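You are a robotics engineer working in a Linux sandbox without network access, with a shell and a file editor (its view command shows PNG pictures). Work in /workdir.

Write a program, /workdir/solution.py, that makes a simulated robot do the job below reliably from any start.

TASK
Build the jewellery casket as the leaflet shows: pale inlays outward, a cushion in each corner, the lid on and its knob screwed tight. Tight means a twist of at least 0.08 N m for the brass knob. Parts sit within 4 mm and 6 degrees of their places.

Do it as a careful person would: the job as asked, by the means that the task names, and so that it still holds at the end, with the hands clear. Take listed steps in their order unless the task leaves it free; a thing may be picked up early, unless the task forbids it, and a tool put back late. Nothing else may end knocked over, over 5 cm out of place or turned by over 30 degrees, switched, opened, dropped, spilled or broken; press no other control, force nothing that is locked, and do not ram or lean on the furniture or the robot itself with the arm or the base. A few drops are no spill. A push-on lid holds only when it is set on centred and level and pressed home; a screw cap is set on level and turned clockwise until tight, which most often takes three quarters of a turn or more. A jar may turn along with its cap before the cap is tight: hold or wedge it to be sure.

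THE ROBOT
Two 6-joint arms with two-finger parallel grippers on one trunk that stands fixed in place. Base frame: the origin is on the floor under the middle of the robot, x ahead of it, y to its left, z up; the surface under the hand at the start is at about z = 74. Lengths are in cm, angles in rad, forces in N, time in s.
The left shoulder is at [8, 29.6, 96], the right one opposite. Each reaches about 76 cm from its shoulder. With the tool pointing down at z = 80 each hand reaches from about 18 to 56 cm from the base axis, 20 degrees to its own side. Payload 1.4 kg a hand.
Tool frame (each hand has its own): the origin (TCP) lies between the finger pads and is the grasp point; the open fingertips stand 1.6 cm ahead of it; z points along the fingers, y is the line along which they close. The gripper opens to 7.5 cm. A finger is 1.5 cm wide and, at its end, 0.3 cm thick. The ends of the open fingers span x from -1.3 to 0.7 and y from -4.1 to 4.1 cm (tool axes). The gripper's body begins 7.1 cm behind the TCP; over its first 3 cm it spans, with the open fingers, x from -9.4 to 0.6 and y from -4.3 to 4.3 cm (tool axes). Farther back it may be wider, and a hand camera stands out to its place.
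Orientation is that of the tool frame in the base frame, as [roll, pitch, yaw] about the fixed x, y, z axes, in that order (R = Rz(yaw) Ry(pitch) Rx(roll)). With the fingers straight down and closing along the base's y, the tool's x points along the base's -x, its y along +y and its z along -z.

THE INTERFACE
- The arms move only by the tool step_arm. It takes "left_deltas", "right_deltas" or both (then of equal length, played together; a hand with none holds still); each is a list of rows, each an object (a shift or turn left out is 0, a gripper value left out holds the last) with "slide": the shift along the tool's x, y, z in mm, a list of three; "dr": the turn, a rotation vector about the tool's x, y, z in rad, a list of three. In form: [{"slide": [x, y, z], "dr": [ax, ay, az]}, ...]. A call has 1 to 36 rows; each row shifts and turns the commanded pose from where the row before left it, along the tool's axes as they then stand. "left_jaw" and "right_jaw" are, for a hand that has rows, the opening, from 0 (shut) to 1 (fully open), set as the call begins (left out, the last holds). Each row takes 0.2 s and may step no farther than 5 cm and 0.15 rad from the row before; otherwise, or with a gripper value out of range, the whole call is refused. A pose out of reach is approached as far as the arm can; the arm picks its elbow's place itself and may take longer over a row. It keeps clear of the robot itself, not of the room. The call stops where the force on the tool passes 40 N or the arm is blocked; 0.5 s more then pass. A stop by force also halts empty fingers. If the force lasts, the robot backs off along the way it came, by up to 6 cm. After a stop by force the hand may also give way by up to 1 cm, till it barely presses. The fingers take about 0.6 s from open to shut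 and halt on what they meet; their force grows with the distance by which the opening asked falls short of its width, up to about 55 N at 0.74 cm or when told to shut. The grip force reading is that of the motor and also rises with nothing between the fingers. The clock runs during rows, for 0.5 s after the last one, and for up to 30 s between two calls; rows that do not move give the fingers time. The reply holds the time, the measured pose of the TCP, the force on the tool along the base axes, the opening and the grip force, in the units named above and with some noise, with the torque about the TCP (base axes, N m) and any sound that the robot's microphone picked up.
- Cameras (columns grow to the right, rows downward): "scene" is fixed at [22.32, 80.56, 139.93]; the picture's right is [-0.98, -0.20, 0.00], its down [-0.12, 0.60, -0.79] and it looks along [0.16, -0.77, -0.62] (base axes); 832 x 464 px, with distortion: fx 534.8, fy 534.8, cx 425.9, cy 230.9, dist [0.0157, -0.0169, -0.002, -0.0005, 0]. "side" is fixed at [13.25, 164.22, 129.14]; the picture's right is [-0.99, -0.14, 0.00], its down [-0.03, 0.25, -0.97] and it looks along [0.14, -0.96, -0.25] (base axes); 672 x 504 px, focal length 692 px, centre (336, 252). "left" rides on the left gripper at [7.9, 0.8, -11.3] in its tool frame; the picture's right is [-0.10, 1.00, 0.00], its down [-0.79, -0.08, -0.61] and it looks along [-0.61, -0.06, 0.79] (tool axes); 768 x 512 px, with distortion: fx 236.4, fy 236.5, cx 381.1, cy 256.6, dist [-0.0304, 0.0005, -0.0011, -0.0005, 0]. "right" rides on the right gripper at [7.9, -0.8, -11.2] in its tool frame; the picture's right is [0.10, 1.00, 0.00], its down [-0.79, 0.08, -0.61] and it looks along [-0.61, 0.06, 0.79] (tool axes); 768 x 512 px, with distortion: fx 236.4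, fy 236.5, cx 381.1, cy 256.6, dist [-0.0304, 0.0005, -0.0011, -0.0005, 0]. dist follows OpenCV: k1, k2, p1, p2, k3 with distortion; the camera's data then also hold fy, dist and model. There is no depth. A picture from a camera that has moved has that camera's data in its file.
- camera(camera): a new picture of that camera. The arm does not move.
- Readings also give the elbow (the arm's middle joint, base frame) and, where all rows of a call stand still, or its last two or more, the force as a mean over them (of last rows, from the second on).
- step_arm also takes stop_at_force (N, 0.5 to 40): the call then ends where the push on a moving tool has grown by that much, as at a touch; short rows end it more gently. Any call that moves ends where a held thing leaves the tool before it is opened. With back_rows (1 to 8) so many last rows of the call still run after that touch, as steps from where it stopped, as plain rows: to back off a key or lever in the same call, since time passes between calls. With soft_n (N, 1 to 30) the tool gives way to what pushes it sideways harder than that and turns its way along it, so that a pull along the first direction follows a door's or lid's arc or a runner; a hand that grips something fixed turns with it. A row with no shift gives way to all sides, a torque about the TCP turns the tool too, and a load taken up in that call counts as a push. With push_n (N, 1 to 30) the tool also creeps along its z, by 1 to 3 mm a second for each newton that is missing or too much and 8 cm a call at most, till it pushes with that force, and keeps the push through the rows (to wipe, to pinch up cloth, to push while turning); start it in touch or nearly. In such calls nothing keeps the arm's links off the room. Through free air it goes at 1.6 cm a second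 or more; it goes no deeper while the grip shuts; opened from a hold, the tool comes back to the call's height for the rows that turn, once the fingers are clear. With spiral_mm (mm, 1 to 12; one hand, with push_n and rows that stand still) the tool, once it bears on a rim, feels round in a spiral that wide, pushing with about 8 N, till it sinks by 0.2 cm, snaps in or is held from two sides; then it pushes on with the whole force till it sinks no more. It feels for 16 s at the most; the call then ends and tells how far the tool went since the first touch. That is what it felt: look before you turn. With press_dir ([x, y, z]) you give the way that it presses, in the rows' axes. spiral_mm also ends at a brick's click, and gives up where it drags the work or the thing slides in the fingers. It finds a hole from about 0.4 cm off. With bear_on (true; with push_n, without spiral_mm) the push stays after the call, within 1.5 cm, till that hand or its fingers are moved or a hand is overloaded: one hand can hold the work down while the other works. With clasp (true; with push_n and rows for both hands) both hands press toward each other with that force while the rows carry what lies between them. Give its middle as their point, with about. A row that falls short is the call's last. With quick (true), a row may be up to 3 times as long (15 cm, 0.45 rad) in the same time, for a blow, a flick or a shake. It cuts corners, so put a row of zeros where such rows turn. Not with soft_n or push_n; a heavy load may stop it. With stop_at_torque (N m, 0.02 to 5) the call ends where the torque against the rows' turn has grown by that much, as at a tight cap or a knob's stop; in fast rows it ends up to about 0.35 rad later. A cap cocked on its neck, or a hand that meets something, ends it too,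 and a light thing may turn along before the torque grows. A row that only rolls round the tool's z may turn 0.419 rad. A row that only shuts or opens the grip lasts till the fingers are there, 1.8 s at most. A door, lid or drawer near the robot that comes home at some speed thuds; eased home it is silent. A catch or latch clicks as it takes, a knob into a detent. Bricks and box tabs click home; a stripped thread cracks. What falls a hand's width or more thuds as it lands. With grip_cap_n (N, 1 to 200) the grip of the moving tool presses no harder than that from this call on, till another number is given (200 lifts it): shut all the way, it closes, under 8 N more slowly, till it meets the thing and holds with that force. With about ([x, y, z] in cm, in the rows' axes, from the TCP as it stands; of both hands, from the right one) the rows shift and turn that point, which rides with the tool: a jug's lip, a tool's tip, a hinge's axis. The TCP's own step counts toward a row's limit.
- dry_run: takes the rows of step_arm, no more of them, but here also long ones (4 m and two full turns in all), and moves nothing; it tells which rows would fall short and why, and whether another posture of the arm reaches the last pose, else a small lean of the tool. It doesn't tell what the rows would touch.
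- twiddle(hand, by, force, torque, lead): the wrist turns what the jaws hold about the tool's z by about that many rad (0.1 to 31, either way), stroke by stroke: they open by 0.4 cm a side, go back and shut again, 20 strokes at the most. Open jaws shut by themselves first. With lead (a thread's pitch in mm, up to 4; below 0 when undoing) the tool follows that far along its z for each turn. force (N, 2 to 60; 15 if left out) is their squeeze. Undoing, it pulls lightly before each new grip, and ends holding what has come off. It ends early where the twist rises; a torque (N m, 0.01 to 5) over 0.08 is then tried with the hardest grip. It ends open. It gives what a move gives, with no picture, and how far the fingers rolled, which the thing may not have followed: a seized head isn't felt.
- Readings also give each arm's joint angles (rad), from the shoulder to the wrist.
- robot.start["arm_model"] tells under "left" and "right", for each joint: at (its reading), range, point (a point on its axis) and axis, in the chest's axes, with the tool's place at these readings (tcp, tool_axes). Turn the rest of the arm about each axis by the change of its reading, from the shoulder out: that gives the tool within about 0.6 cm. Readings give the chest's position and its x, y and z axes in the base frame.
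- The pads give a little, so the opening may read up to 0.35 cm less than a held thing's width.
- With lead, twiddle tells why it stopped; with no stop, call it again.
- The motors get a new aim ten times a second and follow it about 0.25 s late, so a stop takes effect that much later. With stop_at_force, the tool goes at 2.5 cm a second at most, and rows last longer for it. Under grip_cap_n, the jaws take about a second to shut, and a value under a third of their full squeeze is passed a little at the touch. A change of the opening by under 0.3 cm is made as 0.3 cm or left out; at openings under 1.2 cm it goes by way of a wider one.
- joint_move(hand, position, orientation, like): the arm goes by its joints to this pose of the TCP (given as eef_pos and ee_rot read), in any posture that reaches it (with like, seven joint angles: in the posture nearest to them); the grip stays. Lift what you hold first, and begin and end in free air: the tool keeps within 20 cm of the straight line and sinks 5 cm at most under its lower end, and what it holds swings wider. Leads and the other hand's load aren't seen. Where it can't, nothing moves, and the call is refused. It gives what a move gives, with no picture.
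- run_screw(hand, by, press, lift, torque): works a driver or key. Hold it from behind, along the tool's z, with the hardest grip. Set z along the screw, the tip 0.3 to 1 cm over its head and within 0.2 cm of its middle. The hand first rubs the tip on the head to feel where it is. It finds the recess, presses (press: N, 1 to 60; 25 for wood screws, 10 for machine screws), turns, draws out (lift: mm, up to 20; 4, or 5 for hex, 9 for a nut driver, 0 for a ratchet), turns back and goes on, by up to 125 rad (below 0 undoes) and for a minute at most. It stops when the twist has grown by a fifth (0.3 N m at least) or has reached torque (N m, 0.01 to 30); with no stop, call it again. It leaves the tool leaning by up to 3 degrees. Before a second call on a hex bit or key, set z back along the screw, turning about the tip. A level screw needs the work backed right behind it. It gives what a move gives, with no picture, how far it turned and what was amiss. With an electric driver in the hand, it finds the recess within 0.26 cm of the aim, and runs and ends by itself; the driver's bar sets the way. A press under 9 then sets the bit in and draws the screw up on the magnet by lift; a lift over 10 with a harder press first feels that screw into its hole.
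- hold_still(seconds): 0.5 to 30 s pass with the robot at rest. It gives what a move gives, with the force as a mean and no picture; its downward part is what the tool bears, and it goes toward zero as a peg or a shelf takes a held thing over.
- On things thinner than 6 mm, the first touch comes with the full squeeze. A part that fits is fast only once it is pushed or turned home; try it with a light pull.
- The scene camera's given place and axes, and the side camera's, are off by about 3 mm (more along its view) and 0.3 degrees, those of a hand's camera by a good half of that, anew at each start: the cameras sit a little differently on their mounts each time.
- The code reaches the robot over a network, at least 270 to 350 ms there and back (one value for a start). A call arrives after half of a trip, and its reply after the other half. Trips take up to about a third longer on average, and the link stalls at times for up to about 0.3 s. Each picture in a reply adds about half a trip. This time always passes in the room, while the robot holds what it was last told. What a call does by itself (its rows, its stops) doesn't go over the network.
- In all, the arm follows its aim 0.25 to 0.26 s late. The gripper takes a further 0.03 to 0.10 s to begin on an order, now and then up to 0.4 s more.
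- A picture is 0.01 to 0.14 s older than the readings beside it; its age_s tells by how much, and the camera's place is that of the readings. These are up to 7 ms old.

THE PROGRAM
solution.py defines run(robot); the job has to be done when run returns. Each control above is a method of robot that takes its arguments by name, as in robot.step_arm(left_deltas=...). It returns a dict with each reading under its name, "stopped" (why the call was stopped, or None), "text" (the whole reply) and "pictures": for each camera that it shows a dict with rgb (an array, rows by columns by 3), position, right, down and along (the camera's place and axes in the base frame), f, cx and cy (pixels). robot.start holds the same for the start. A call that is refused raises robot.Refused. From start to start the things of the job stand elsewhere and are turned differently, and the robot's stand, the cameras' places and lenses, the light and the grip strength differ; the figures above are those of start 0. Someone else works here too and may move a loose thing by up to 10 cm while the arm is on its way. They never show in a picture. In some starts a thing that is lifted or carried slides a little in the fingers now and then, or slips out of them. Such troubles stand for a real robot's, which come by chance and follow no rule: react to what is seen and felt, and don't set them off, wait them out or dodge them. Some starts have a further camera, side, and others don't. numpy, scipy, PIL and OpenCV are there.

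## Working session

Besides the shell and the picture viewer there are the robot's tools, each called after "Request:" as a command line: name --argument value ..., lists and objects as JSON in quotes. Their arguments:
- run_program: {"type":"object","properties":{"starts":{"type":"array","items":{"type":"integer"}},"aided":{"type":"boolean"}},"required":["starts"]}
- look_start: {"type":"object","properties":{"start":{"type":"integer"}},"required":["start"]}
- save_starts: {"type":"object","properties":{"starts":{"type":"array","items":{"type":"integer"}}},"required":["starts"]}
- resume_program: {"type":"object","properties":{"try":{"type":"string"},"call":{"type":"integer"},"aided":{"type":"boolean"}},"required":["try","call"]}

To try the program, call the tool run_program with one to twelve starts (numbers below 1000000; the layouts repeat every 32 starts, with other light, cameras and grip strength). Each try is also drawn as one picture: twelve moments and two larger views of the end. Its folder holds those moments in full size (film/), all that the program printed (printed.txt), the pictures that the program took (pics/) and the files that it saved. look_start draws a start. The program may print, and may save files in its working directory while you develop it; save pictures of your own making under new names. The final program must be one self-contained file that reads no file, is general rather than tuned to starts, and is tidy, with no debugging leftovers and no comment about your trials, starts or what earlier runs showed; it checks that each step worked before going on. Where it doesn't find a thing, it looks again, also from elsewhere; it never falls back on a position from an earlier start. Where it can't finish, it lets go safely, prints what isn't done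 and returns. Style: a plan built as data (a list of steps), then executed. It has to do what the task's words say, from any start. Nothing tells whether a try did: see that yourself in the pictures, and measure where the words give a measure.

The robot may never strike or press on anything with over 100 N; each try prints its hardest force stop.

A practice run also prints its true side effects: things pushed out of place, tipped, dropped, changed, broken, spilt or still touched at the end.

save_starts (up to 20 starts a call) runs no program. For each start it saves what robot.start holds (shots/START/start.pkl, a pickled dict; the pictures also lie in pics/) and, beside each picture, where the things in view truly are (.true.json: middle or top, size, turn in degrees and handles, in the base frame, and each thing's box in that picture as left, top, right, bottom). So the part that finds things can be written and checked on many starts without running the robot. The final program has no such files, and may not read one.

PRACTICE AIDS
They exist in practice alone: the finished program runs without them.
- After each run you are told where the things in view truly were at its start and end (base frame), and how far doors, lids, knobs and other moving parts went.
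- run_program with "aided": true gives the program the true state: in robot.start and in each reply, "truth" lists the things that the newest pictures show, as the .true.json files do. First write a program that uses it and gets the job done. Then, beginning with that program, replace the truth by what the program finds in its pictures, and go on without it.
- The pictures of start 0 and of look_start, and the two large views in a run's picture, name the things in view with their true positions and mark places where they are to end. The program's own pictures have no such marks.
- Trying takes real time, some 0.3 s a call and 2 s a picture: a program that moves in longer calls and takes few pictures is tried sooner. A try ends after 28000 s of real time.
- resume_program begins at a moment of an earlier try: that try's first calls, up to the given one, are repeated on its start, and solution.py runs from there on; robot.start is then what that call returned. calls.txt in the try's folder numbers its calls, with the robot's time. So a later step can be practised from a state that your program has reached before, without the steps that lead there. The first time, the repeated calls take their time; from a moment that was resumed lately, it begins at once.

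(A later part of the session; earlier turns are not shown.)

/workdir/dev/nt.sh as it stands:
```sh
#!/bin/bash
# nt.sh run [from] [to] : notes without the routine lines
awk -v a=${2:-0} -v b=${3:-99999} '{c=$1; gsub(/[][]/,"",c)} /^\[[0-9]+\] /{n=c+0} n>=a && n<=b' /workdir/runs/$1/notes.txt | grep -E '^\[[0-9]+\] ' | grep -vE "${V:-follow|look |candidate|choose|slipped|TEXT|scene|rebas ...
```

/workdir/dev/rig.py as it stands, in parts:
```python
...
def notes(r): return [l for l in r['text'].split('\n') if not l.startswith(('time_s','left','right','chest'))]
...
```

View /workdir/v/a.png

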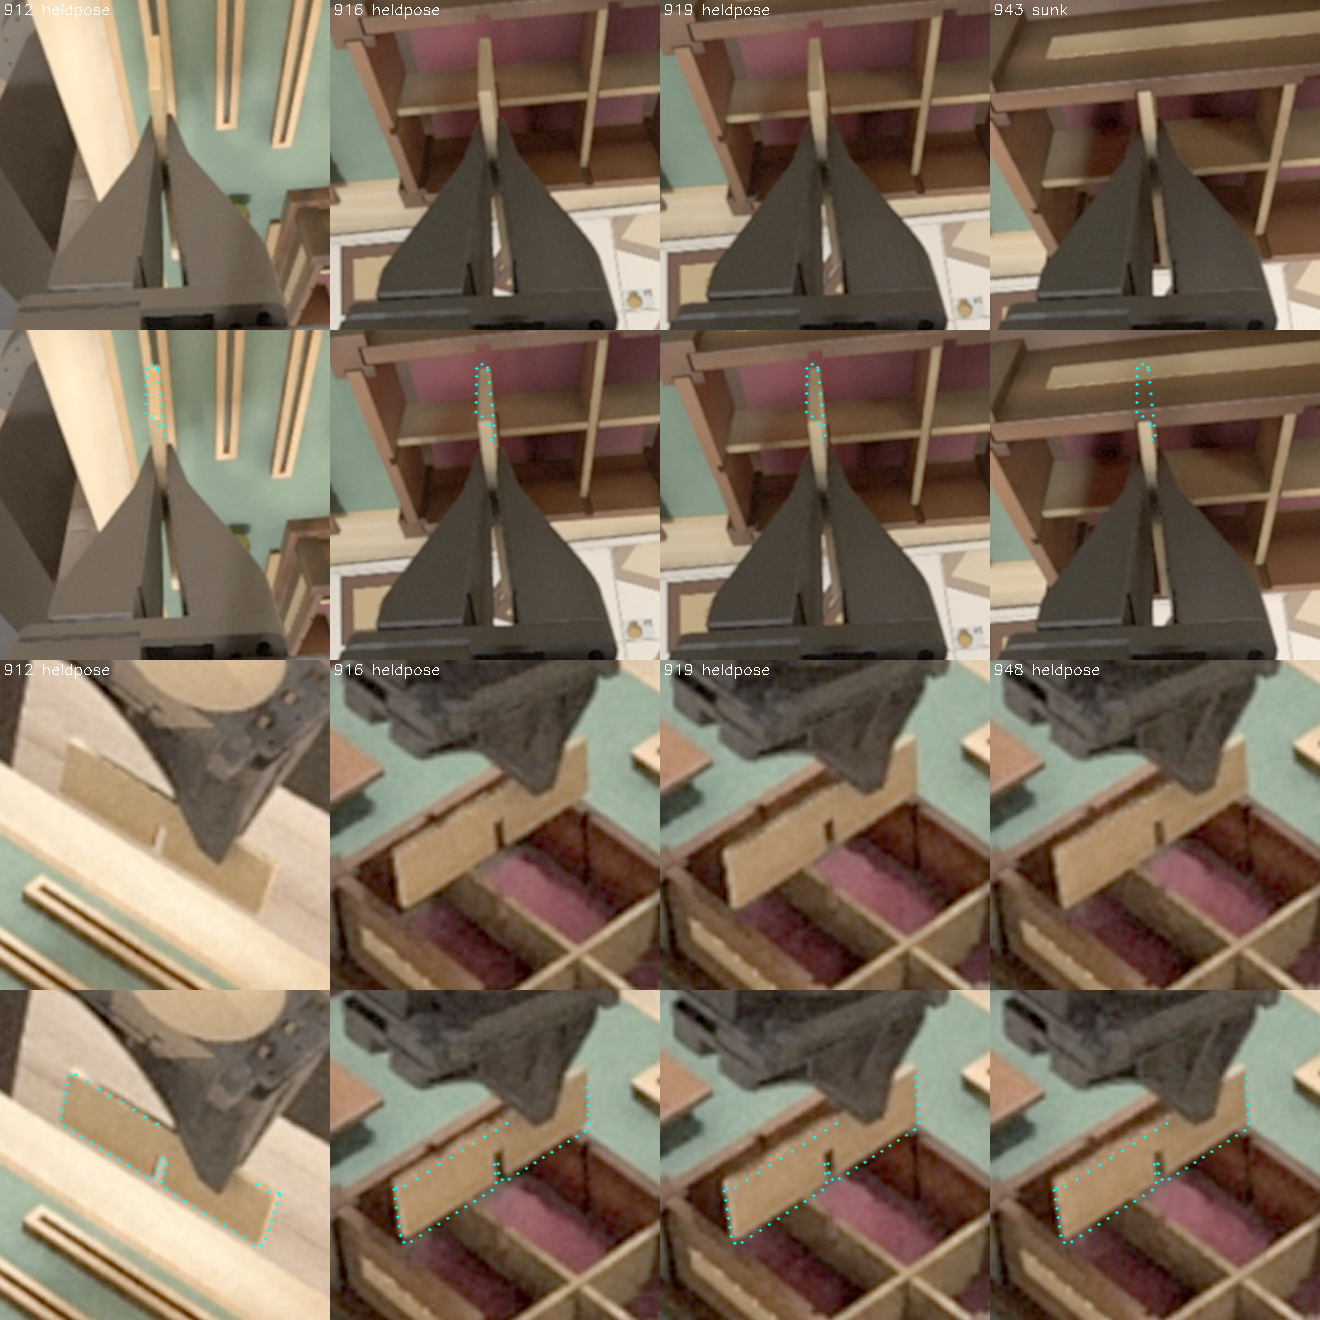

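```bash
cd /workdir/dev; cat > slides.py <<'E'
import sys,glob,re
import numpy as np
for d in sorted(glob.glob(f'/workdir/runs/{sys.argv[1]}_start*')):
    out=d.split('start')[-1]+':'; sl=[]; last=None
    for l in open(d+'/notes.txt'):
        m=re.match(r'\[(\d+)\] (\S+) ?(.*)',l)
        if not m: continue
        c,k,r=m.groups()
        if k=='CHECKPOINT': name=''.join(w[0] for w in r.split()).upper() if ' ' in r else r[0]; sl=[]; last=None; ck=c
        if k=='EVENT': x=r.replace('[',' ').replace(']',' ').split(); sl.append(f'{float(x[6]):.1f}g{float(x[3]):.0f}')
        if k=='sunk': last=float(r.split()[1])
        if k=='left' and last is not None and (sl or abs(last)>1.2): out+=f' [{ck}]{name}({",".join(sl)})={last:.1f}'
    print(out)
E
python slides.py 031
```

```text
2016: [52]p(-1.0g6)=-1.1 [814]p(-12.7g8,-12.2g6)=-5.5 [851]LP()=46.7 [1440]LP(-1.0g7)=38.9
2017:
2018: [326]p(-0.8g4)=-0.8 [562]p(-1.8g5)=-1.6 [654]LP(-4.2g9)=-4.1 [704]SP()=43.5
2020: [382]p(-2.2g4)=9.2 [912]p()=1.9
2022: [273]p(-3.3g7)=8.7 [622]LP()=1.4 [785]SP(-6.0g16)=1.3 [964]CD(-1.0g9)=-0.1
2023: [340]p()=1.5 [414]LP(-3.1g7)=1.7 [635]LP(-3.7g8)=-2.7 [724]SP(-1.3g6)=-0.7 [844]CD()=1.2 [896]CD(-3.9g4)=12.5 [1008]CD(-4.0g4,-0.9g5)=45.9 [1167]CD(-5.1g10,-0.8g5)=44.4 [1255]CD(-4.6g5)=46.1 [1353]CD(-4.3g10,-1.0g5)=45.0 [1438]CD(-4.2g10)=46.1 [1535]CD(-4.0g6,-0.9g5)=45.7 [1617]CD(-4.2g13)=12.4
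2025: [514]p()=-1.4
2026: [478]LP()=1.4 [523]SP(-1.6g5)=47.3 [994]LD(-2.0g8)=-1.2
2027: [202]p(-0.1g8)=-0.1 [435]LP(-5.1g10)=45.8 [678]CD(-4.0g9,-0.8g5)=45.6 [785]CD(-2.1g5,-2.5g10,-1.2g4)=45.1 [916]CD(-3.2g4)=-2.7 [968]CD(-2.5g8)=-1.8
2037: [246]p()=8.2 [562]p(-1.9g5)=-1.5 [768]p(-1.0g4)=-1.4 [808]LP(-2.1g16)=-2.8 [931]SP(-0.9g5)=0.0 [1040]LD(-2.5g6)=-2.3 [1080]CD(-2.2g6)=-0.6 [1136]CD(-1.7g4)=-1.2
2040: [32]p(-3.3g6)=-3.5 [79]p(-1.8g4)=-2.1
2043:
```

```bash
cd /workdir/dev; V="slipped|follow|look |scene|rebase|jaw|pose$|choose|nudged|TEXT|pushed|sink|aim" ./nt.sh 031_start2022 273 850 | grep -v "inspect\|candidate" | awk '/landed/{n++; if(n>4)next} /CHECK/{n=0} {print}' | cut -c1-130
```

```text
[273] left post 0.354 75 [-0.04 0.13 0.01 0. 0.03 0.36] gain -2.199 [0.7 -2.22 5.3 0.22 -0.29 0.1]
[273] CHECKPOINT post
[273] move left [39.7 14.46 78.22] [38.96 8.6 75.45] True 0.0 tool [0. 0. -89.54]
[291] held 16.66 38 [-0.64 0.03 -0.25 -0.02 -0.06 0.] gain -1.058 [0.41 0.41 -1.08]
[295] held 3.945 19 [-0.12 0.07 -0.05 -0.02 0.01 -0.] gain 6.854 [0.51 -1.45 -3.34]
[295] EVENT slid 3.945 19 6.854 [0.51 -1.45 -3.34 -0.17 -0.12 -0.07]
[295] insert post lean 0.0 q [-0.65 0.71 1.21 1.25 -0.04 0.95]
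[298] held 10.486 22 [-0.11 0.32 -0.04 -0.05 -0.04 0.01] gain 0.436 [-0.18 -0.72 -1.07]
[302] landed wish [-0.03 0.02 -0.07] seen [1.42 0.96 -3.08 0.93 -1.03 0.06] read [1.46 1.93 -3.55]
[304] sunk 0 9.384 [1.46 0.85 9.38 0.27 -0.54 -0.08]
[313] landed wish [-0.03 0.02 -0.07] seen [-0.08 1.26 -3.05 -0.3 0.73 -0.32] read [0.18 1.19 -3.49]
[315] sunk 1 9.385 [0.03 1.01 9.38 -0.63 -0.03 0.48]
[322] landed wish [-0.03 0.02 -0.07] seen [-0.46 0.56 -3.11 -0.61 -0.11 0.45] read [0.18 0.68 -3.76]
[324] sunk 2 9.345 [-0.46 0.41 9.34 -0.57 -0.12 0.08]
[329] landed wish [0.12 -0.13 0.05] seen [1.51 0.21 -3.1 -0.56 0.26 -0.23] read [1.07 0.59 -3.48]
[331] sunk 3 9.347 [1.54 0.13 9.35 -0.37 -0.08 0.49]
[338] sunk 4 8.619 [-1.21 -0.06 8.62 -0.37 0.43 0.15]
[342] held 12.081 23 [-0.08 0.19 -0.04 0. 0.06 -0.01] gain 2.801 [-0.14 -0.8 -1.76]
[353] sunk 5 9.361 [1.64 -0.7 9.36 -0.46 -0.38 -0.08]
[356] held 12.234 23 [0.01 0.11 -0.03 0.05 0.11 -0.03] gain 0.047 [-0.09 -0.88 -1.84]
[369] sunk 6 9.386 [0.27 -0.03 9.39 -0.16 -0.1 -0.18]
[378] sunk 7 9.385 [1.07 0.3 9.39 -0.26 -0.11 0.52]
[385] sunk 8 9.376 [0.05 0.23 9.38 -0.24 0.03 0.17]
[396] sunk 9 9.408 [0.03 0.5 9.41 -0.35 0.24 0.31]
[407] sunk 10 9.367 [0.45 0.06 9.37 -0.32 0.09 0.07]
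[418] sunk 11 9.394 [0.11 -0.41 9.39 -0.3 0.08 0.4]
[421] held 9.315 20 [0.03 0.12 -0. 0.03 0.04 -0.01] gain 2.128 [-0.09 -0.9 -1.79]
[433] sunk 12 9.417 [0.24 -1.68 9.42 -0.65 0.14 0.2]
[445] sunk 13 8.264 [-1.16 -0.31 8.26 -0.35 0.47 0.02]
[449] held 11.135 22 [-0.09 -0.03 -0.06 0.02 -0.01 -0.] gain 2.177 [-0.06 -0.88 -1.78]
[455] sunk 14 8.941 [-0.51 -0.95 8.94 -0.2 0. -0.05]
[459] held 10.975 23 [-0.09 0.04 -0.06 0.1 -0.04 -0.04] gain 0.459 [-0. -0.9 -1.82]
[467] sunk 15 8.473 [-1.06 -0.34 8.47 0.09 -0.02 -0.06]
[471] held 11.916 25 [0. -0.03 -0.03 0. -0.01 0.] gain 0.801 [-0.12 -0.86 -1.79]
[477] sunk 16 8.668 [-0.78 -0.56 8.67 -0.11 -0.01 -0.07]
[478] TROUBLE the post does not go in
[484] held 14.705 36 [0. 0.05 -0.02 -0.01 -0.01 0.01] gain -1.319 [-0.02 -0.33 -0.89]
[493] left post 0.432 111 [0.61 1.52 -0. -0.07 0.04 0.38] gain -0.694 [0.52 2.22 2.4 -0.77 0.25 -0.52]
[493] CHECKPOINT post
[493] move left [41.07 15.27 78.22] [38.96 8.6 75.45] True 0.0 tool [0. -5. 0.46]
[509] held 17.066 40 [-0.26 0.01 0.06 -0. -0.13 -0.01] gain 2.092 [0.86 0.01 -0.94]
[513] held 15.948 40 [-0.17 0.01 -0. 0. -0.16 -0.01] gain -0.944 [0.74 0.04 -0.99]
[513] insert post lean 0.0 q [-0.53 0.68 1.25 1.17 0.02 -0.51]
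[516] held 12.472 32 [-0.06 0.09 0.02 -0.04 -0.12 -0.] gain 0.113 [0.22 -0.1 -0.77]
[527] landed wish [-0.03 0.02 -0.07] seen [-0.01 0.41 -0.42 0.97 -0.25 -0.37] read [0.2 0.85 -0.64]
[530] sunk 0 0.107 [-0.98 0.17 0.11 0.28 0.29 0.2]
[536] left post 0.426 84 [-0.24 0.67 -0.01 0. -0.07 0.65] gain -2.719 [-0.77 0.74 1.78 -0.05 -0.51 0.78]
[536] CHECKPOINT post
[536] CHECKPOINT long panel
[536] move left [48.53 25.18 77.6] [50.23 0.69 76.7] True 0.0 tool [0. -30. -89.54]
[551] held 17.627 43 [-0.44 0.33 0.23 0.4 -0.23 0.74] gain -1.475 [0.03 0.51 -3.6]
[555] held 18.405 55 [-0.03 -0.02 0.06 0. -0.17 -0.01] gain 0.529 [-0.08 -0.49 -1.3]
[555] insert long panel lean 0.0 q [-0.5 1.03 0.47 1.41 -0.47 1.02]
[558] held 21.07 58 [-0. -0.04 0.02 0.04 -0.02 0.01] gain -1.181 [-0.04 -0.81 -0.56]
[569] landed wish [-0.03 0.02 -0.02] seen [-0.72 2.37 0.02 0.31 -0.59 0.02] read [-0.81 1.78 -0.75]
[578] landed wish [-0.03 0.02 -0.02] seen [0.06 -1.43 -0.12 -0.16 -0.51 0.07] read [0.37 -0.73 -0.61]
[583] landed wish [-0.03 0.02 -0.02] seen [-0.27 -0.9 -0.38 0.04 -0.52 0.07] read [0.21 0.13 -1.02]
[589] landed wish [-0.01 0.06 0.] seen [-0.26 -2.71 -1.16 -0.29 -0.74 0.19] read [0.91 -0.87 -1.52]
[606] held 20.03 58 [-0.02 -0.06 -0.03 0.01 0.22 -0.02] gain -2.473 [0.02 -1.01 -0.51]
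[616] sunk 6 -0.573 [1.43 -0.07 -0.57 0.26 -0.52 -0.13]
[622] left long panel 0.149 71 [-0.07 1.12 -0.03 -0.02 -0. 0.18] gain 2.042 [0.84 1.65 2.93 -0.27 -0.71 0.24]
[622] CHECKPOINT long panel
[622] move left [52.83 25.21 77.6] [39.03 0.6 76.7] True 0.0 tool [0. -10. -89.54]
[637] held 19.331 81 [-0.3 0.37 0.1 0.13 0.02 0.82] gain -1.088 [0.02 -0.71 -1.53]
[641] held 18.029 70 [-0.06 0.06 0.03 0. 0.04 -0.03] gain 3.087 [-0.01 -0.66 -0.96]
[641] insert long panel lean 0.0 q [-0.74 0.77 0.92 1.37 -0.16 0.83]
[644] held 17.842 77 [-0.04 0.18 0.06 -0.16 0.1 -0.16] gain 1.167 [-0.04 -0.71 -0.88]
[655] landed wish [-0.03 0.02 -0.02] seen [-0.52 -0.4 0.23 0.25 0.94 -0.07] read [-0.43 -0.16 -0.36]
[663] landed wish [0.1 0.09 0.01] seen [0.08 0.38 0.1 0.33 0.84 -0.] read [-0.06 0.37 -0.71]
[671] landed wish [0.12 -0.13 0.01] seen [0.27 0.11 -0.11 0.27 0.86 -0.] read [-0.2 -0.05 -1.11]
[675] landed wish [-0.01 -0.25 0.06] seen [0.4 0.07 -0.36 0.21 0.91 0.03] read [-0.17 -0.12 -1.11]
[688] held 12.21 62 [0.03 0.22 0.08 -0.16 -0.02 -0.09] gain 1.211 [-0.13 -0.57 -0.93]
[726] sunk 9 1.957 [-0.34 0.33 1.96 -0.04 0. -0.25]
[731] held 14.783 80 [0.15 0.1 0.01 -0.09 -0.15 0.06] gain 1.179 [-0.4 -1.13 -2.26]
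[746] held 19.294 82 [0.16 0.06 0.05 0.03 -0.03 -0.04] gain -0.423 [-0.21 -0.24 -1.65]
[755] sunk 12 1.971 [-0.11 0.78 1.97 -0. -0.04 -0.2]
[760] held 13.596 81 [-0.01 -0. -0.05 -0.02 -0.08 0.05] gain 3.22 [-0.34 -0.89 -2.38]
[779] sunk 14 1.441 [-0.08 0.71 1.44 0.17 -0.12 -0.21]
[785] left long panel 0.25 40 [-0.3 -0.31 -0. 0.01 -0.01 0.6] gain -9.174 [-0.08 3.12 3.49 1.29 -0.06 0.62]
[785] CHECKPOINT short panel
[785] move left [39.93 25.11 77.6] [44.69 -7.36 76.7] True 0.0 tool [-0. -30. 0.46]
[801] held 26.101 57 [-0.76 0.57 0.08 0.26 0.04 1.02] gain 0.569 [-0.03 -0.56 -0.69]
[805] held 15.965 75 [-0.07 0.05 0.03 0.03 -0.02 0.02] gain 16.46 [1.26 0. -5.99]
[805] EVENT slid 15.965 75 16.46 [1.26 0. -5.99 -0.04 -0.22 0.14]
[805] insert short panel lean 0.0 q [-0.83 0.94 0.65 1.22 0.34 -0.76]
[808] held 35.052 85 [-0.13 0.01 0.14 0. -0.23 -0.09] gain 0.571 [0.52 0.04 -0.54]
[812] landed wish [-0.03 0.02 -0.02] seen [0.02 1.84 -5.79 0.82 -0.82 -0.18] read [0.53 0.98 -5.97]
[817] sunk 0 1.331 [-0.64 0.12 1.33 0.09 0.1 -0.03]
[823] left short panel 0.199 96 [0.1 -0.11 -0.02 -0.01 0.03 0.7] gain 2.493 [-0.63 -0.33 0.41 0.06 0.79 1.19]
[823] CHECKPOINT short panel
[823] move left [44.23 25.14 77.6] [44.56 8.64 76.7] True 0.0 tool [0. -10. 0.46]
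[838] held 24.29 52 [-0.22 0.55 0.21 0.18 -0.17 1.06] gain 2.1 [0.09 1.08 -2.99]
[842] held 27.982 62 [0.04 0.07 -0.07 0.03 -0.02 -0.06] gain -0.419 [0.19 -0.04 -0.88]
[842] insert short panel lean 0.0 q [-0.49 0.75 0.94 1.33 0.05 -0.48]
[845] held 28.52 56 [-0. 0.04 -0.01 0.03 -0.03 -0.08] gain 0.372 [0.18 -0.04 -0.82]
[850] landed wish [-0.03 0.02 -0.02] seen [-0.36 0.16 0.22 -0.51 0.52 -0.07] read [-0.09 -0.05 -0.49]
```

```bash
cd /workdir/dev; export V="slipped|follow|look |scene|rebase|jaw|pose$|choose|nudged|TEXT|pushed|inspect|candidate"; ./nt.sh 031_start2018 704 860 | sed 's/read.*//' | cut -c1-120; echo; ./nt.sh 031_start2026 523 640 | grep -v sink | sed 's/read.*//'| cut -c1-120
```

```text
[704] left long panel 0.075 55 [-0.07 -0.12 -0.01 -0.01 -0.01 -0.13] gain 5.728 [1.95 0.12 15.24 0.2 -0.75 0.]
[704] CHECKPOINT short panel
[704] move left [40.58 32.21 77.6] [45.01 15.69 76.7] True 0.0 tool [0. -10. -0.27]
[720] held 19.445 47 [-0.08 -0.19 0.1 -0.15 -0.05 -0.25] gain 0.053 [-0.03 0.82 -2.13]
[724] held 23.913 58 [-0.1 -0.11 0.17 0.01 -0.04 0.02] gain -0.425 [0.39 0.06 -0.68]
[724] insert short panel lean 0.0 q [-0.36 0.68 1.05 1.3 0.06 -0.27]
[727] held 22.063 57 [-0. -0.06 0.05 0.01 -0.01 0.05] gain 0.738 [0.47 0.11 -1.38]
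[727] aim post [-0.24 0.45 -0.33 0.21] -0.139
[730] landed wish [-0.03 0.02 -0.02] seen [-0.34 -1.51 -1.44 -1.23 0.34 -0.05] 
[732] sink 3.331 4.734 [9.4 -3. 6.1]
[733] sunk 0 47.639 [-0.05 -0.08 47.64 0.15 -0.12 -0.04]
[738] landed wish [-0.03 0.02 -0.02] seen [-0.56 -0.07 -1.84 0.96 -0.19 -0.01] 
[740] sink 3.193 4.457 [-3.8 2.1 7.8]
[741] sunk 1 44.248 [-0.07 2.34 44.25 1.12 -0.19 -0.]
[745] held 16.739 58 [0.1 -0.17 -0.01 0.02 0.12 -0.12] gain 2.658 [-0.91 0.11 -1.94]
[745] aim post [-0.59 0.35 -0.31 0.16] -0.111
[751] landed wish [0.1 0.09 0.01] seen [0.86 2.59 4.54 -0.47 0.12 -0.2] 
[753] sink 2.986 4.325 [9.6 -2.4 5.]
[754] sunk 2 43.241 [-0.32 -1.25 43.24 -0.27 0.06 -0.22]
[758] held 17.505 54 [0.05 -0.12 0.01 0.03 0.09 -0.07] gain -0.418 [-0.95 0.13 -1.14]
[758] aim post [-0.6 0.22 -0.27 0.15] -0.043
[765] landed wish [0.1 0.09 0.01] seen [-1.08 -2.28 -6.63 -1.79 0.76 0.07] 
[766] sink 3.163 4.371 [9.3 -2.9 4.6]
[767] sunk 3 43.65 [-0.17 -0.03 43.65 0.45 -0.05 -0.11]
[771] held 17.478 58 [0.03 -0.11 0.01 0.02 0.11 -0.03] gain -0.867 [-0.89 0.17 -1.17]
[771] aim post [-0.5 0.25 -0.25 -0.01] -0.145
[775] landed wish [0.1 0.09 0.01] seen [-0.53 -2.2 -8.04 -1.98 0.66 0.04] 
[776] sink 2.964 4.318 [8.5 -3.2 5.5]
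[777] sunk 4 43.41 [-0.35 -1.61 43.41 0.01 -0.01 -0.02]
[781] held 15.148 56 [-0.06 -0.1 0.04 -0.01 0.03 0.] gain 0.868 [-1.16 0.26 -4.34]
[781] aim post [-0.6 0.24 -0.21 -0.06] -0.172
[785] landed wish [0.1 0.09 0.01] seen [-0.38 -1.88 -7.29 -1.57 0.54 -0.02] 
[786] sink 3.0 4.317 [8.2 -4.3 4.5]
[787] sunk 5 43.457 [0.21 0.03 43.46 0.28 -0.13 -0.01]
[788] TROUBLE the short panel does not go in
[793] held 21.684 54 [-0.01 -0.07 -0.02 0.01 0.04 -0.02] gain 3.965 [-1.06 -0. -1.22]
[804] left short panel 0.358 93 [-0.98 -1.11 -0.06 0.04 -0.02 -0.63] gain 2.922 [-1.38 -0.42 -0.01 0.86 0.31 -0.62]
[804] CHECKPOINT short panel
[804] move left [34.43 20.63 77.59] [45.01 15.69 76.7] True 0.0 tool [0. -10. -0.27]
[818] held 23.196 53 [-0.15 -0.32 0.26 -0.13 -0.08 -0.27] gain 1.16 [0.67 0.14 -1.78]
[822] held 23.701 57 [-0. -0.01 -0.05 -0.06 -0.06 -0.01] gain 0.201 [0.37 0.04 -0.76]
[822] insert short panel lean 0.0 q [-0.36 0.68 1.06 1.3 0.06 -0.27]
[825] held 20.815 54 [-0. -0.02 -0. 0.03 -0.02 -0.02] gain 3.092 [0.53 0.03 -1.47]
[825] aim post [-0.61 0.26 -0.18 -0.13] -0.22
[829] landed wish [-0.03 0.02 -0.02] seen [-0.57 -1.59 -5.98 -1.5 0.56 -0.02] 
[830] sink 3.125 3.17 [10.5 -4.3 -0.5]
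[831] sink 1.77 1.853 [2.1 -0.3 3.1]
[832] sink 0.453 0.604 [-0.2 -0.5 2.7]
[833] sink -0.45 -0.033 [0.2 -0.2 6.]
[834] sunk 0 -0.308 [-0.59 0.19 -0.31 -0.01 0.12 0.07]
[840] left short panel 0.285 66 [-0.62 -0.11 -0.01 0.07 -0.02 -0.21] gain 2.831 [-2. -0.6 1.6 0.33 0.04 1.04]
[840] CHECKPOINT short panel
[840] move left [44.88 32.19 77.6] [44.93 -0.31 76.7] True 0.0 tool [0. -20. -0.27]
[855] held 17.433 62 [-0.51 -0.27 -0.12 -0.01 -0.01 -0.31] gain 0.482 [-0.15 -0.8 -1.4]
[859] held 16.862 57 [0.18 -0.07 0.24 0.04 -0.13 0.19] gain 1.045 [0.87 -0.07 -1.27]
[859] insert short panel lean 0.0 q [-0.69 0.9 0.67 1.35 0.22 -0.58]

[523] left long panel 0.103 103 [-0.36 0.31 0. -0. -0.04 0.41] gain 7.486 [1.19 2.83 4.98 -2.29 -0.32 -0.27]
[523] CHECKPOINT short panel
[523] move left [41.99 27.44 77.6] [45.99 10.81 76.7] True 0.0 tool [-0. -10. -1.73]
[538] held 28.494 64 [-0.07 -0.55 0.3 -0.05 -0.08 -0.97] gain -0.162 [-0.02 0.2 -0.44]
[542] held 26.841 71 [-0. 0. -0.08 -0.07 -0.05 -0.02] gain 5.338 [0.68 -0.1 -1.58]
[542] EVENT slid 26.841 71 5.338 [0.68 -0.1 -1.58 -0.04 0.07 0.14]
[542] insert short panel lean 0.0 q [-0.44 0.69 1.01 1.25 0.08 -0.33]
[545] held 31.81 77 [0.09 0.09 -0.27 -0.05 -0.01 -0.1] gain -0.391 [0.19 -0.11 -1.02]
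[545] aim post [-0.2 -0.08 -0.1 -0.13] -0.026
[554] landed wish [-0.03 0.02 -0.02] seen [-1.63 -1.1 -2.72 -0.99 0.59 0.03] 
[557] sunk 0 48.132 [-1.53 -1.04 48.13 0.23 0.09 0.05]
[566] landed wish [-0.03 0.02 -0.02] seen [0.82 0.24 -2.74 1.22 -0.77 -0.01] 
[569] sunk 1 47.208 [1.95 3.94 47.21 1.56 -0.82 -0.04]
[574] landed wish [-0.03 0.02 -0.02] seen [-0.34 0.3 -2.42 0.81 -0.25 -0.] 
[577] sunk 2 47.671 [0.19 1.15 47.67 0.73 -0.22 -0.04]
[586] landed wish [0.12 -0.13 0.02] seen [-0.37 -0.7 -2.74 1.01 -0.33 -0.07] 
[589] sunk 3 47.18 [1.49 3.49 47.18 1.41 -0.48 -0.09]
[597] landed wish [0.1 0.09 0.01] seen [-0.25 -0.45 -2.58 0.55 -0.16 -0.06] 
[600] sunk 4 47.286 [0.28 0.56 47.29 0.72 -0.22 -0.08]
[606] landed wish [0.1 0.09 0.01] seen [-0.24 -0.39 -3.16 1.06 -0.28 -0.07] 
[608] sunk 5 47.305 [1.44 3.96 47.31 1.53 -0.45 -0.11]
[611] held 29.54 75 [0.02 0.08 -0.27 -0.09 -0.34 -0.08] gain 2.765 [0.22 -0.15 -1.13]
[611] aim post [0.32 0. -0.01 -0.35] -0.204
[614] landed wish [0.24 0.16 0.12] seen [1.71 -0.01 -1.11 -0.55 -0.02 0.1] 
[621] landed wish [0.24 0.16 0.12] seen [0.62 0.69 -1.28 -0.56 0.37 0.16] 
[626] landed wish [0.1 0.09 0.01] seen [0.44 -0.06 -1.08 -0.9 0.5 0.17] 
[635] landed wish [-0.03 0.28 -0.08] seen [0.35 0.94 -1.49 -0.54 0.49 -0.12] 
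[640] landed wish [0.04 0.11 -0.03] seen [0. -0.29 -1.33 -0.79 0.59 -0.12] 
```

```bash
cd /workdir; wc -l src/*.py; cat src/job.py
```

```text
   194 src/arm.py
    42 src/devtools.py
   237 src/find.py
   102 src/geom.py
   254 src/hand.py
   211 src/job.py
    76 src/kit.py
   284 src/plan.py
    88 src/room.py
   283 src/see.py
   113 src/solid.py
   442 src/work.py
  2326 total
from work import *

# ---------------------------------------------------------------- the job

# What is done, to which part, and to how many of it: the leaflet's steps in their order, with the mat slid
# within easy reach once the posts stand, and slid back at the end.
PLAN = [('secure', 'post', 4), ('clear', 'mat', 1), ('draw', 'mat', 1), ('fit', 'post', 4),
        ('fit', 'long panel', 2), ('fit', 'short panel', 2), ('fit', 'long divider', 1), ('fit', 'cross divider', 2),
        ('fit', 'cushion', 4), ('fit', 'lid', 1), ('fit', 'knob', 1), ('tighten', 'knob', 1),
        ('fit', 'lid with knob', 1), ('push_back', 'mat', 1)]
# The actions that only make the others easier: the job goes on if one of them fails.
AIDS = ('secure', 'clear', 'draw')
# Where each hand looks over its side of the bench from: x, y from the base, z, yaw and pitch.
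LOOKOUTS = np.array([(-14, 22, 98, 0, 0), (-9, 24, 93, -75, 0), (-14, 4, 94, 15, 10), (-6, 2, 92, -60, 5)])
# How they are varied from one survey to the next.
ELSEWHERE = np.array([(0, 0, 0, 0, 0), (5, 8, -1, 20, 10), (-4, -3, 2, -20, -5)])
# How much trouble one step may take before it is given up.
PATIENCE = 8


class Job:
    def __init__(self, robot):
        self.robot, self.world, self.hands, self.busy = robot, None, [], []
        self.surveys, self.troubled = 0, None

    def begin(self):
        """Finds the bench and everything on it."""
        for _ in range(3):
            S = find_bench(View(self.robot.camera(camera='scene')['pictures']['scene']))
            if S is not None:
                break
        else:
            raise Trouble('the mat is not found')
        self.world = World(S)
        self.hands = [Hand(self.robot, side, self.world) for side in ('left', 'right')]
        self.busy = list(self.hands)
        views = self.survey()
        self.world.bodies.append(find_leaflet(S, views, self.world.bodies))
        self.search(views)

    def use(self, hand):
        """Gets every other hand out of the way."""
        for other in self.busy:
            if other is not hand:
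                other.travel(frame((27, other.sense * 47, 100), downward(other.sense * 0.3)), 88)
        self.busy = [hand] if hand else []

    def survey(self):
        """Pictures of the whole bench, from the fixed camera and from both hands."""
        world = self.world
        self.use(None)
        views = [self.hands[0].overview()]
        for hand in self.hands[::-1]:
            self.use(hand)
            for x, y, z, yaw, pitch in LOOKOUTS + ELSEWHERE[self.surveys % len(ELSEWHERE)]:
                place = (np.clip(world.S[0, 3] + x, 30, 44), world.S[1, 3] + hand.sense * y, z)
                with suppress(Unreachable):
                    hand.travel(hand.raised(frame(place, downward(hand.sense * yaw * DEG, pitch * DEG))), 88)
                    views.append(hand.look())
        self.surveys += 1
        return [view for view in views if view.sure]

    def search(self, views):
        """Looks in the views for the strewn parts whose places are not known."""
        world = self.world
        for name, count in STREWN.items():
            missing = count - sum(b.name == name for b in world.bodies)
            if missing:
                world.bodies += find_loose(world.S, views, world.bodies, name, KINDS[name].shape, missing)

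    def miss(self, name):
        """Forgets what was known of the loose parts of that name, and searches the bench anew."""
        for body in self.world.loose(name):
            body.barred = []
            if name in STREWN:
                self.world.bodies.remove(body)
        self.search(self.survey())
        raise Missing(f'no {name} is found that a hand can bring to its place')

    def make(self, move):
        """Carries a move out."""
        note('move', move.hand.side, move.body.middle(), move.target[:3, 3], move.final, move.body.skew / DEG, 'tool', Rotation.from_matrix((move.target @ move.pinch)[:3, :3] @ DOWN).as_euler('xyz') / DEG)  # dev
        self.use(move.hand)
        try:
            pick(move.hand, move.body, move.pinch)
            place(move)
        except Unreachable:
            move.body.barred.append((move.hand, move.grasp))
            raise

    def fit(self, name, count):
        """Brings one part of that name into its seat, or nearer to it; true once so many are seated."""
        if len(self.world.fitted(name)) >= count:
            return True
        checkpoint(self, name)  # dev
        self.make(choose(self.hands, self.world.loose(name)) or self.miss(name))

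    def secure(self, name, count):
        """Seats one part that would topple on the sliding mat; true once no more can be seated as the mat lies."""
        world = self.world
        if len(world.fitted(name) + world.loose(name)) < count:
            self.search(self.survey())
        checkpoint(self, name)  # dev
        move = choose(self.hands, world.loose(name))
        return not move or self.make(move)

    def clear(self, *_):
        """Takes one part out of the way that the mat will slide; true once that way is clear."""
        world = self.world
        if working_shift(world).any() and len(world.parts()) < len(RACKED) + 1 + sum(STREWN.values()):
            self.search(self.survey())
        bodies = in_the_way(world, working_shift(world))
        if not bodies:
            return True
        checkpoint(self, bodies[0].name)  # dev
        self.make(next(filter(None, (shelve(self.hands, body) for body in bodies)), None) or self.miss(bodies[0].name))

    def slide(self, shift):
        """Slides the mat, and searches anew for things that lay against it or may have toppled."""
        world = self.world
        checkpoint(self, 'mat')  # dev
        hand, T = best_haul(self.hands, shift)
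        self.use(hand)
        before = world.S
        unsteady = world.loose('post') + [b for b in world.loose('cushion') if not world.rides(b) and b.T[2, 2] < 0.99]
        try:
            haul(hand, T, shift)
        finally:
            self.use(None)
            track_bench(hand, (T + world.S - before)[:3, 3])
        world.bodies = [b for b in world.bodies if b not in unsteady]
        if unsteady:
            self.search(self.survey())

    def draw(self, *_):
        """Draws the mat within easy reach of both hands; true once it is there, or if its way is not clear."""
        shift = working_shift(self.world)
        return not shift.any() or in_the_way(self.world, shift) or self.slide(shift)

    def push_back(self, *_):
        """Pushes the mat back, all but a little way that keeps it off the leaflet; true once it is there."""
        way = apply(self.world.table.T, MAT_MIDDLE) - apply(self.world.S, MAT_MIDDLE)
        return np.linalg.norm(way) < 3.3 or self.slide(way - 1.5 * X)

    def tighten(self, name, count):
        """Screws the knob tight, from when on it is one part with the lid."""
        if not self.fit(name, count):
            return False
        checkpoint(self, 'tighten')  # dev
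        (lid,), (knob,) = self.world.fitted('lid'), self.world.fitted(name)
        hand, *stroke = best_stroke(self.hands, knob)
        self.use(hand)
        try:
            screw(hand, knob, *stroke)
        finally:
            hand.set_jaw(3.8)
        hand.rise()
        self.world.bodies.remove(knob)
        lid.name = 'lid with knob'
        check_lid(hand, lid)
        return True

    def recover(self):
        """Gets the hands clear and empty, if there has been a trouble."""
        for hand in self.busy if self.troubled else ():
            hand.rise()
            if hand.held:
                put_down(hand)
        self.troubled = None

    def carry_out(self, action, name, count):
        """Works at a step of the plan till it is done, starting afresh after each trouble."""
        patience = PATIENCE / (1 + (action in AIDS))
        while patience > 0:
            try:
                self.recover()
                if getattr(self, action)(name, count):
                    return
                patience -= 0.2
            except Trouble as trouble:
                note('TROUBLE', trouble)  # dev
                self.troubled, patience = trouble, patience - trouble.weight
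        if action not in AIDS:
            raise self.troubled or Trouble(f'the {name} takes too many moves')

    def withdraw(self):
        """Sets down whatever is still held, leaves the mat where it was, and takes the hands away from the work."""
        for action in self.recover, lambda: self.world and self.carry_out(*PLAN[-1]), lambda: self.use(None):
            with suppress(Trouble, self.robot.Refused):
                action()


def run(robot):
    robot = Spy(robot)  # dev
    job, steps = Job(robot), list(PLAN)
    try:
        if restore(job, robot): Job.begin = lambda self: None  # dev
        job.begin()
        while steps:
            job.carry_out(*steps[0])
            steps.pop(0)
        note('DONE')  # dev
    except (Trouble, robot.Refused) as trouble:
        note('GIVEUP', trouble)  # dev
        job.troubled = trouble
        print(f'Stopped, since {trouble}. Not done:', ', '.join(f'{action} {name}' for action, name, _ in steps))
    except Exception:  # dev
        import traceback; note('CRASH', traceback.format_exc().replace('\n', ' | ')[-700:])  # dev
    finally:
        job.withdraw()
        robot.save()  # dev
```

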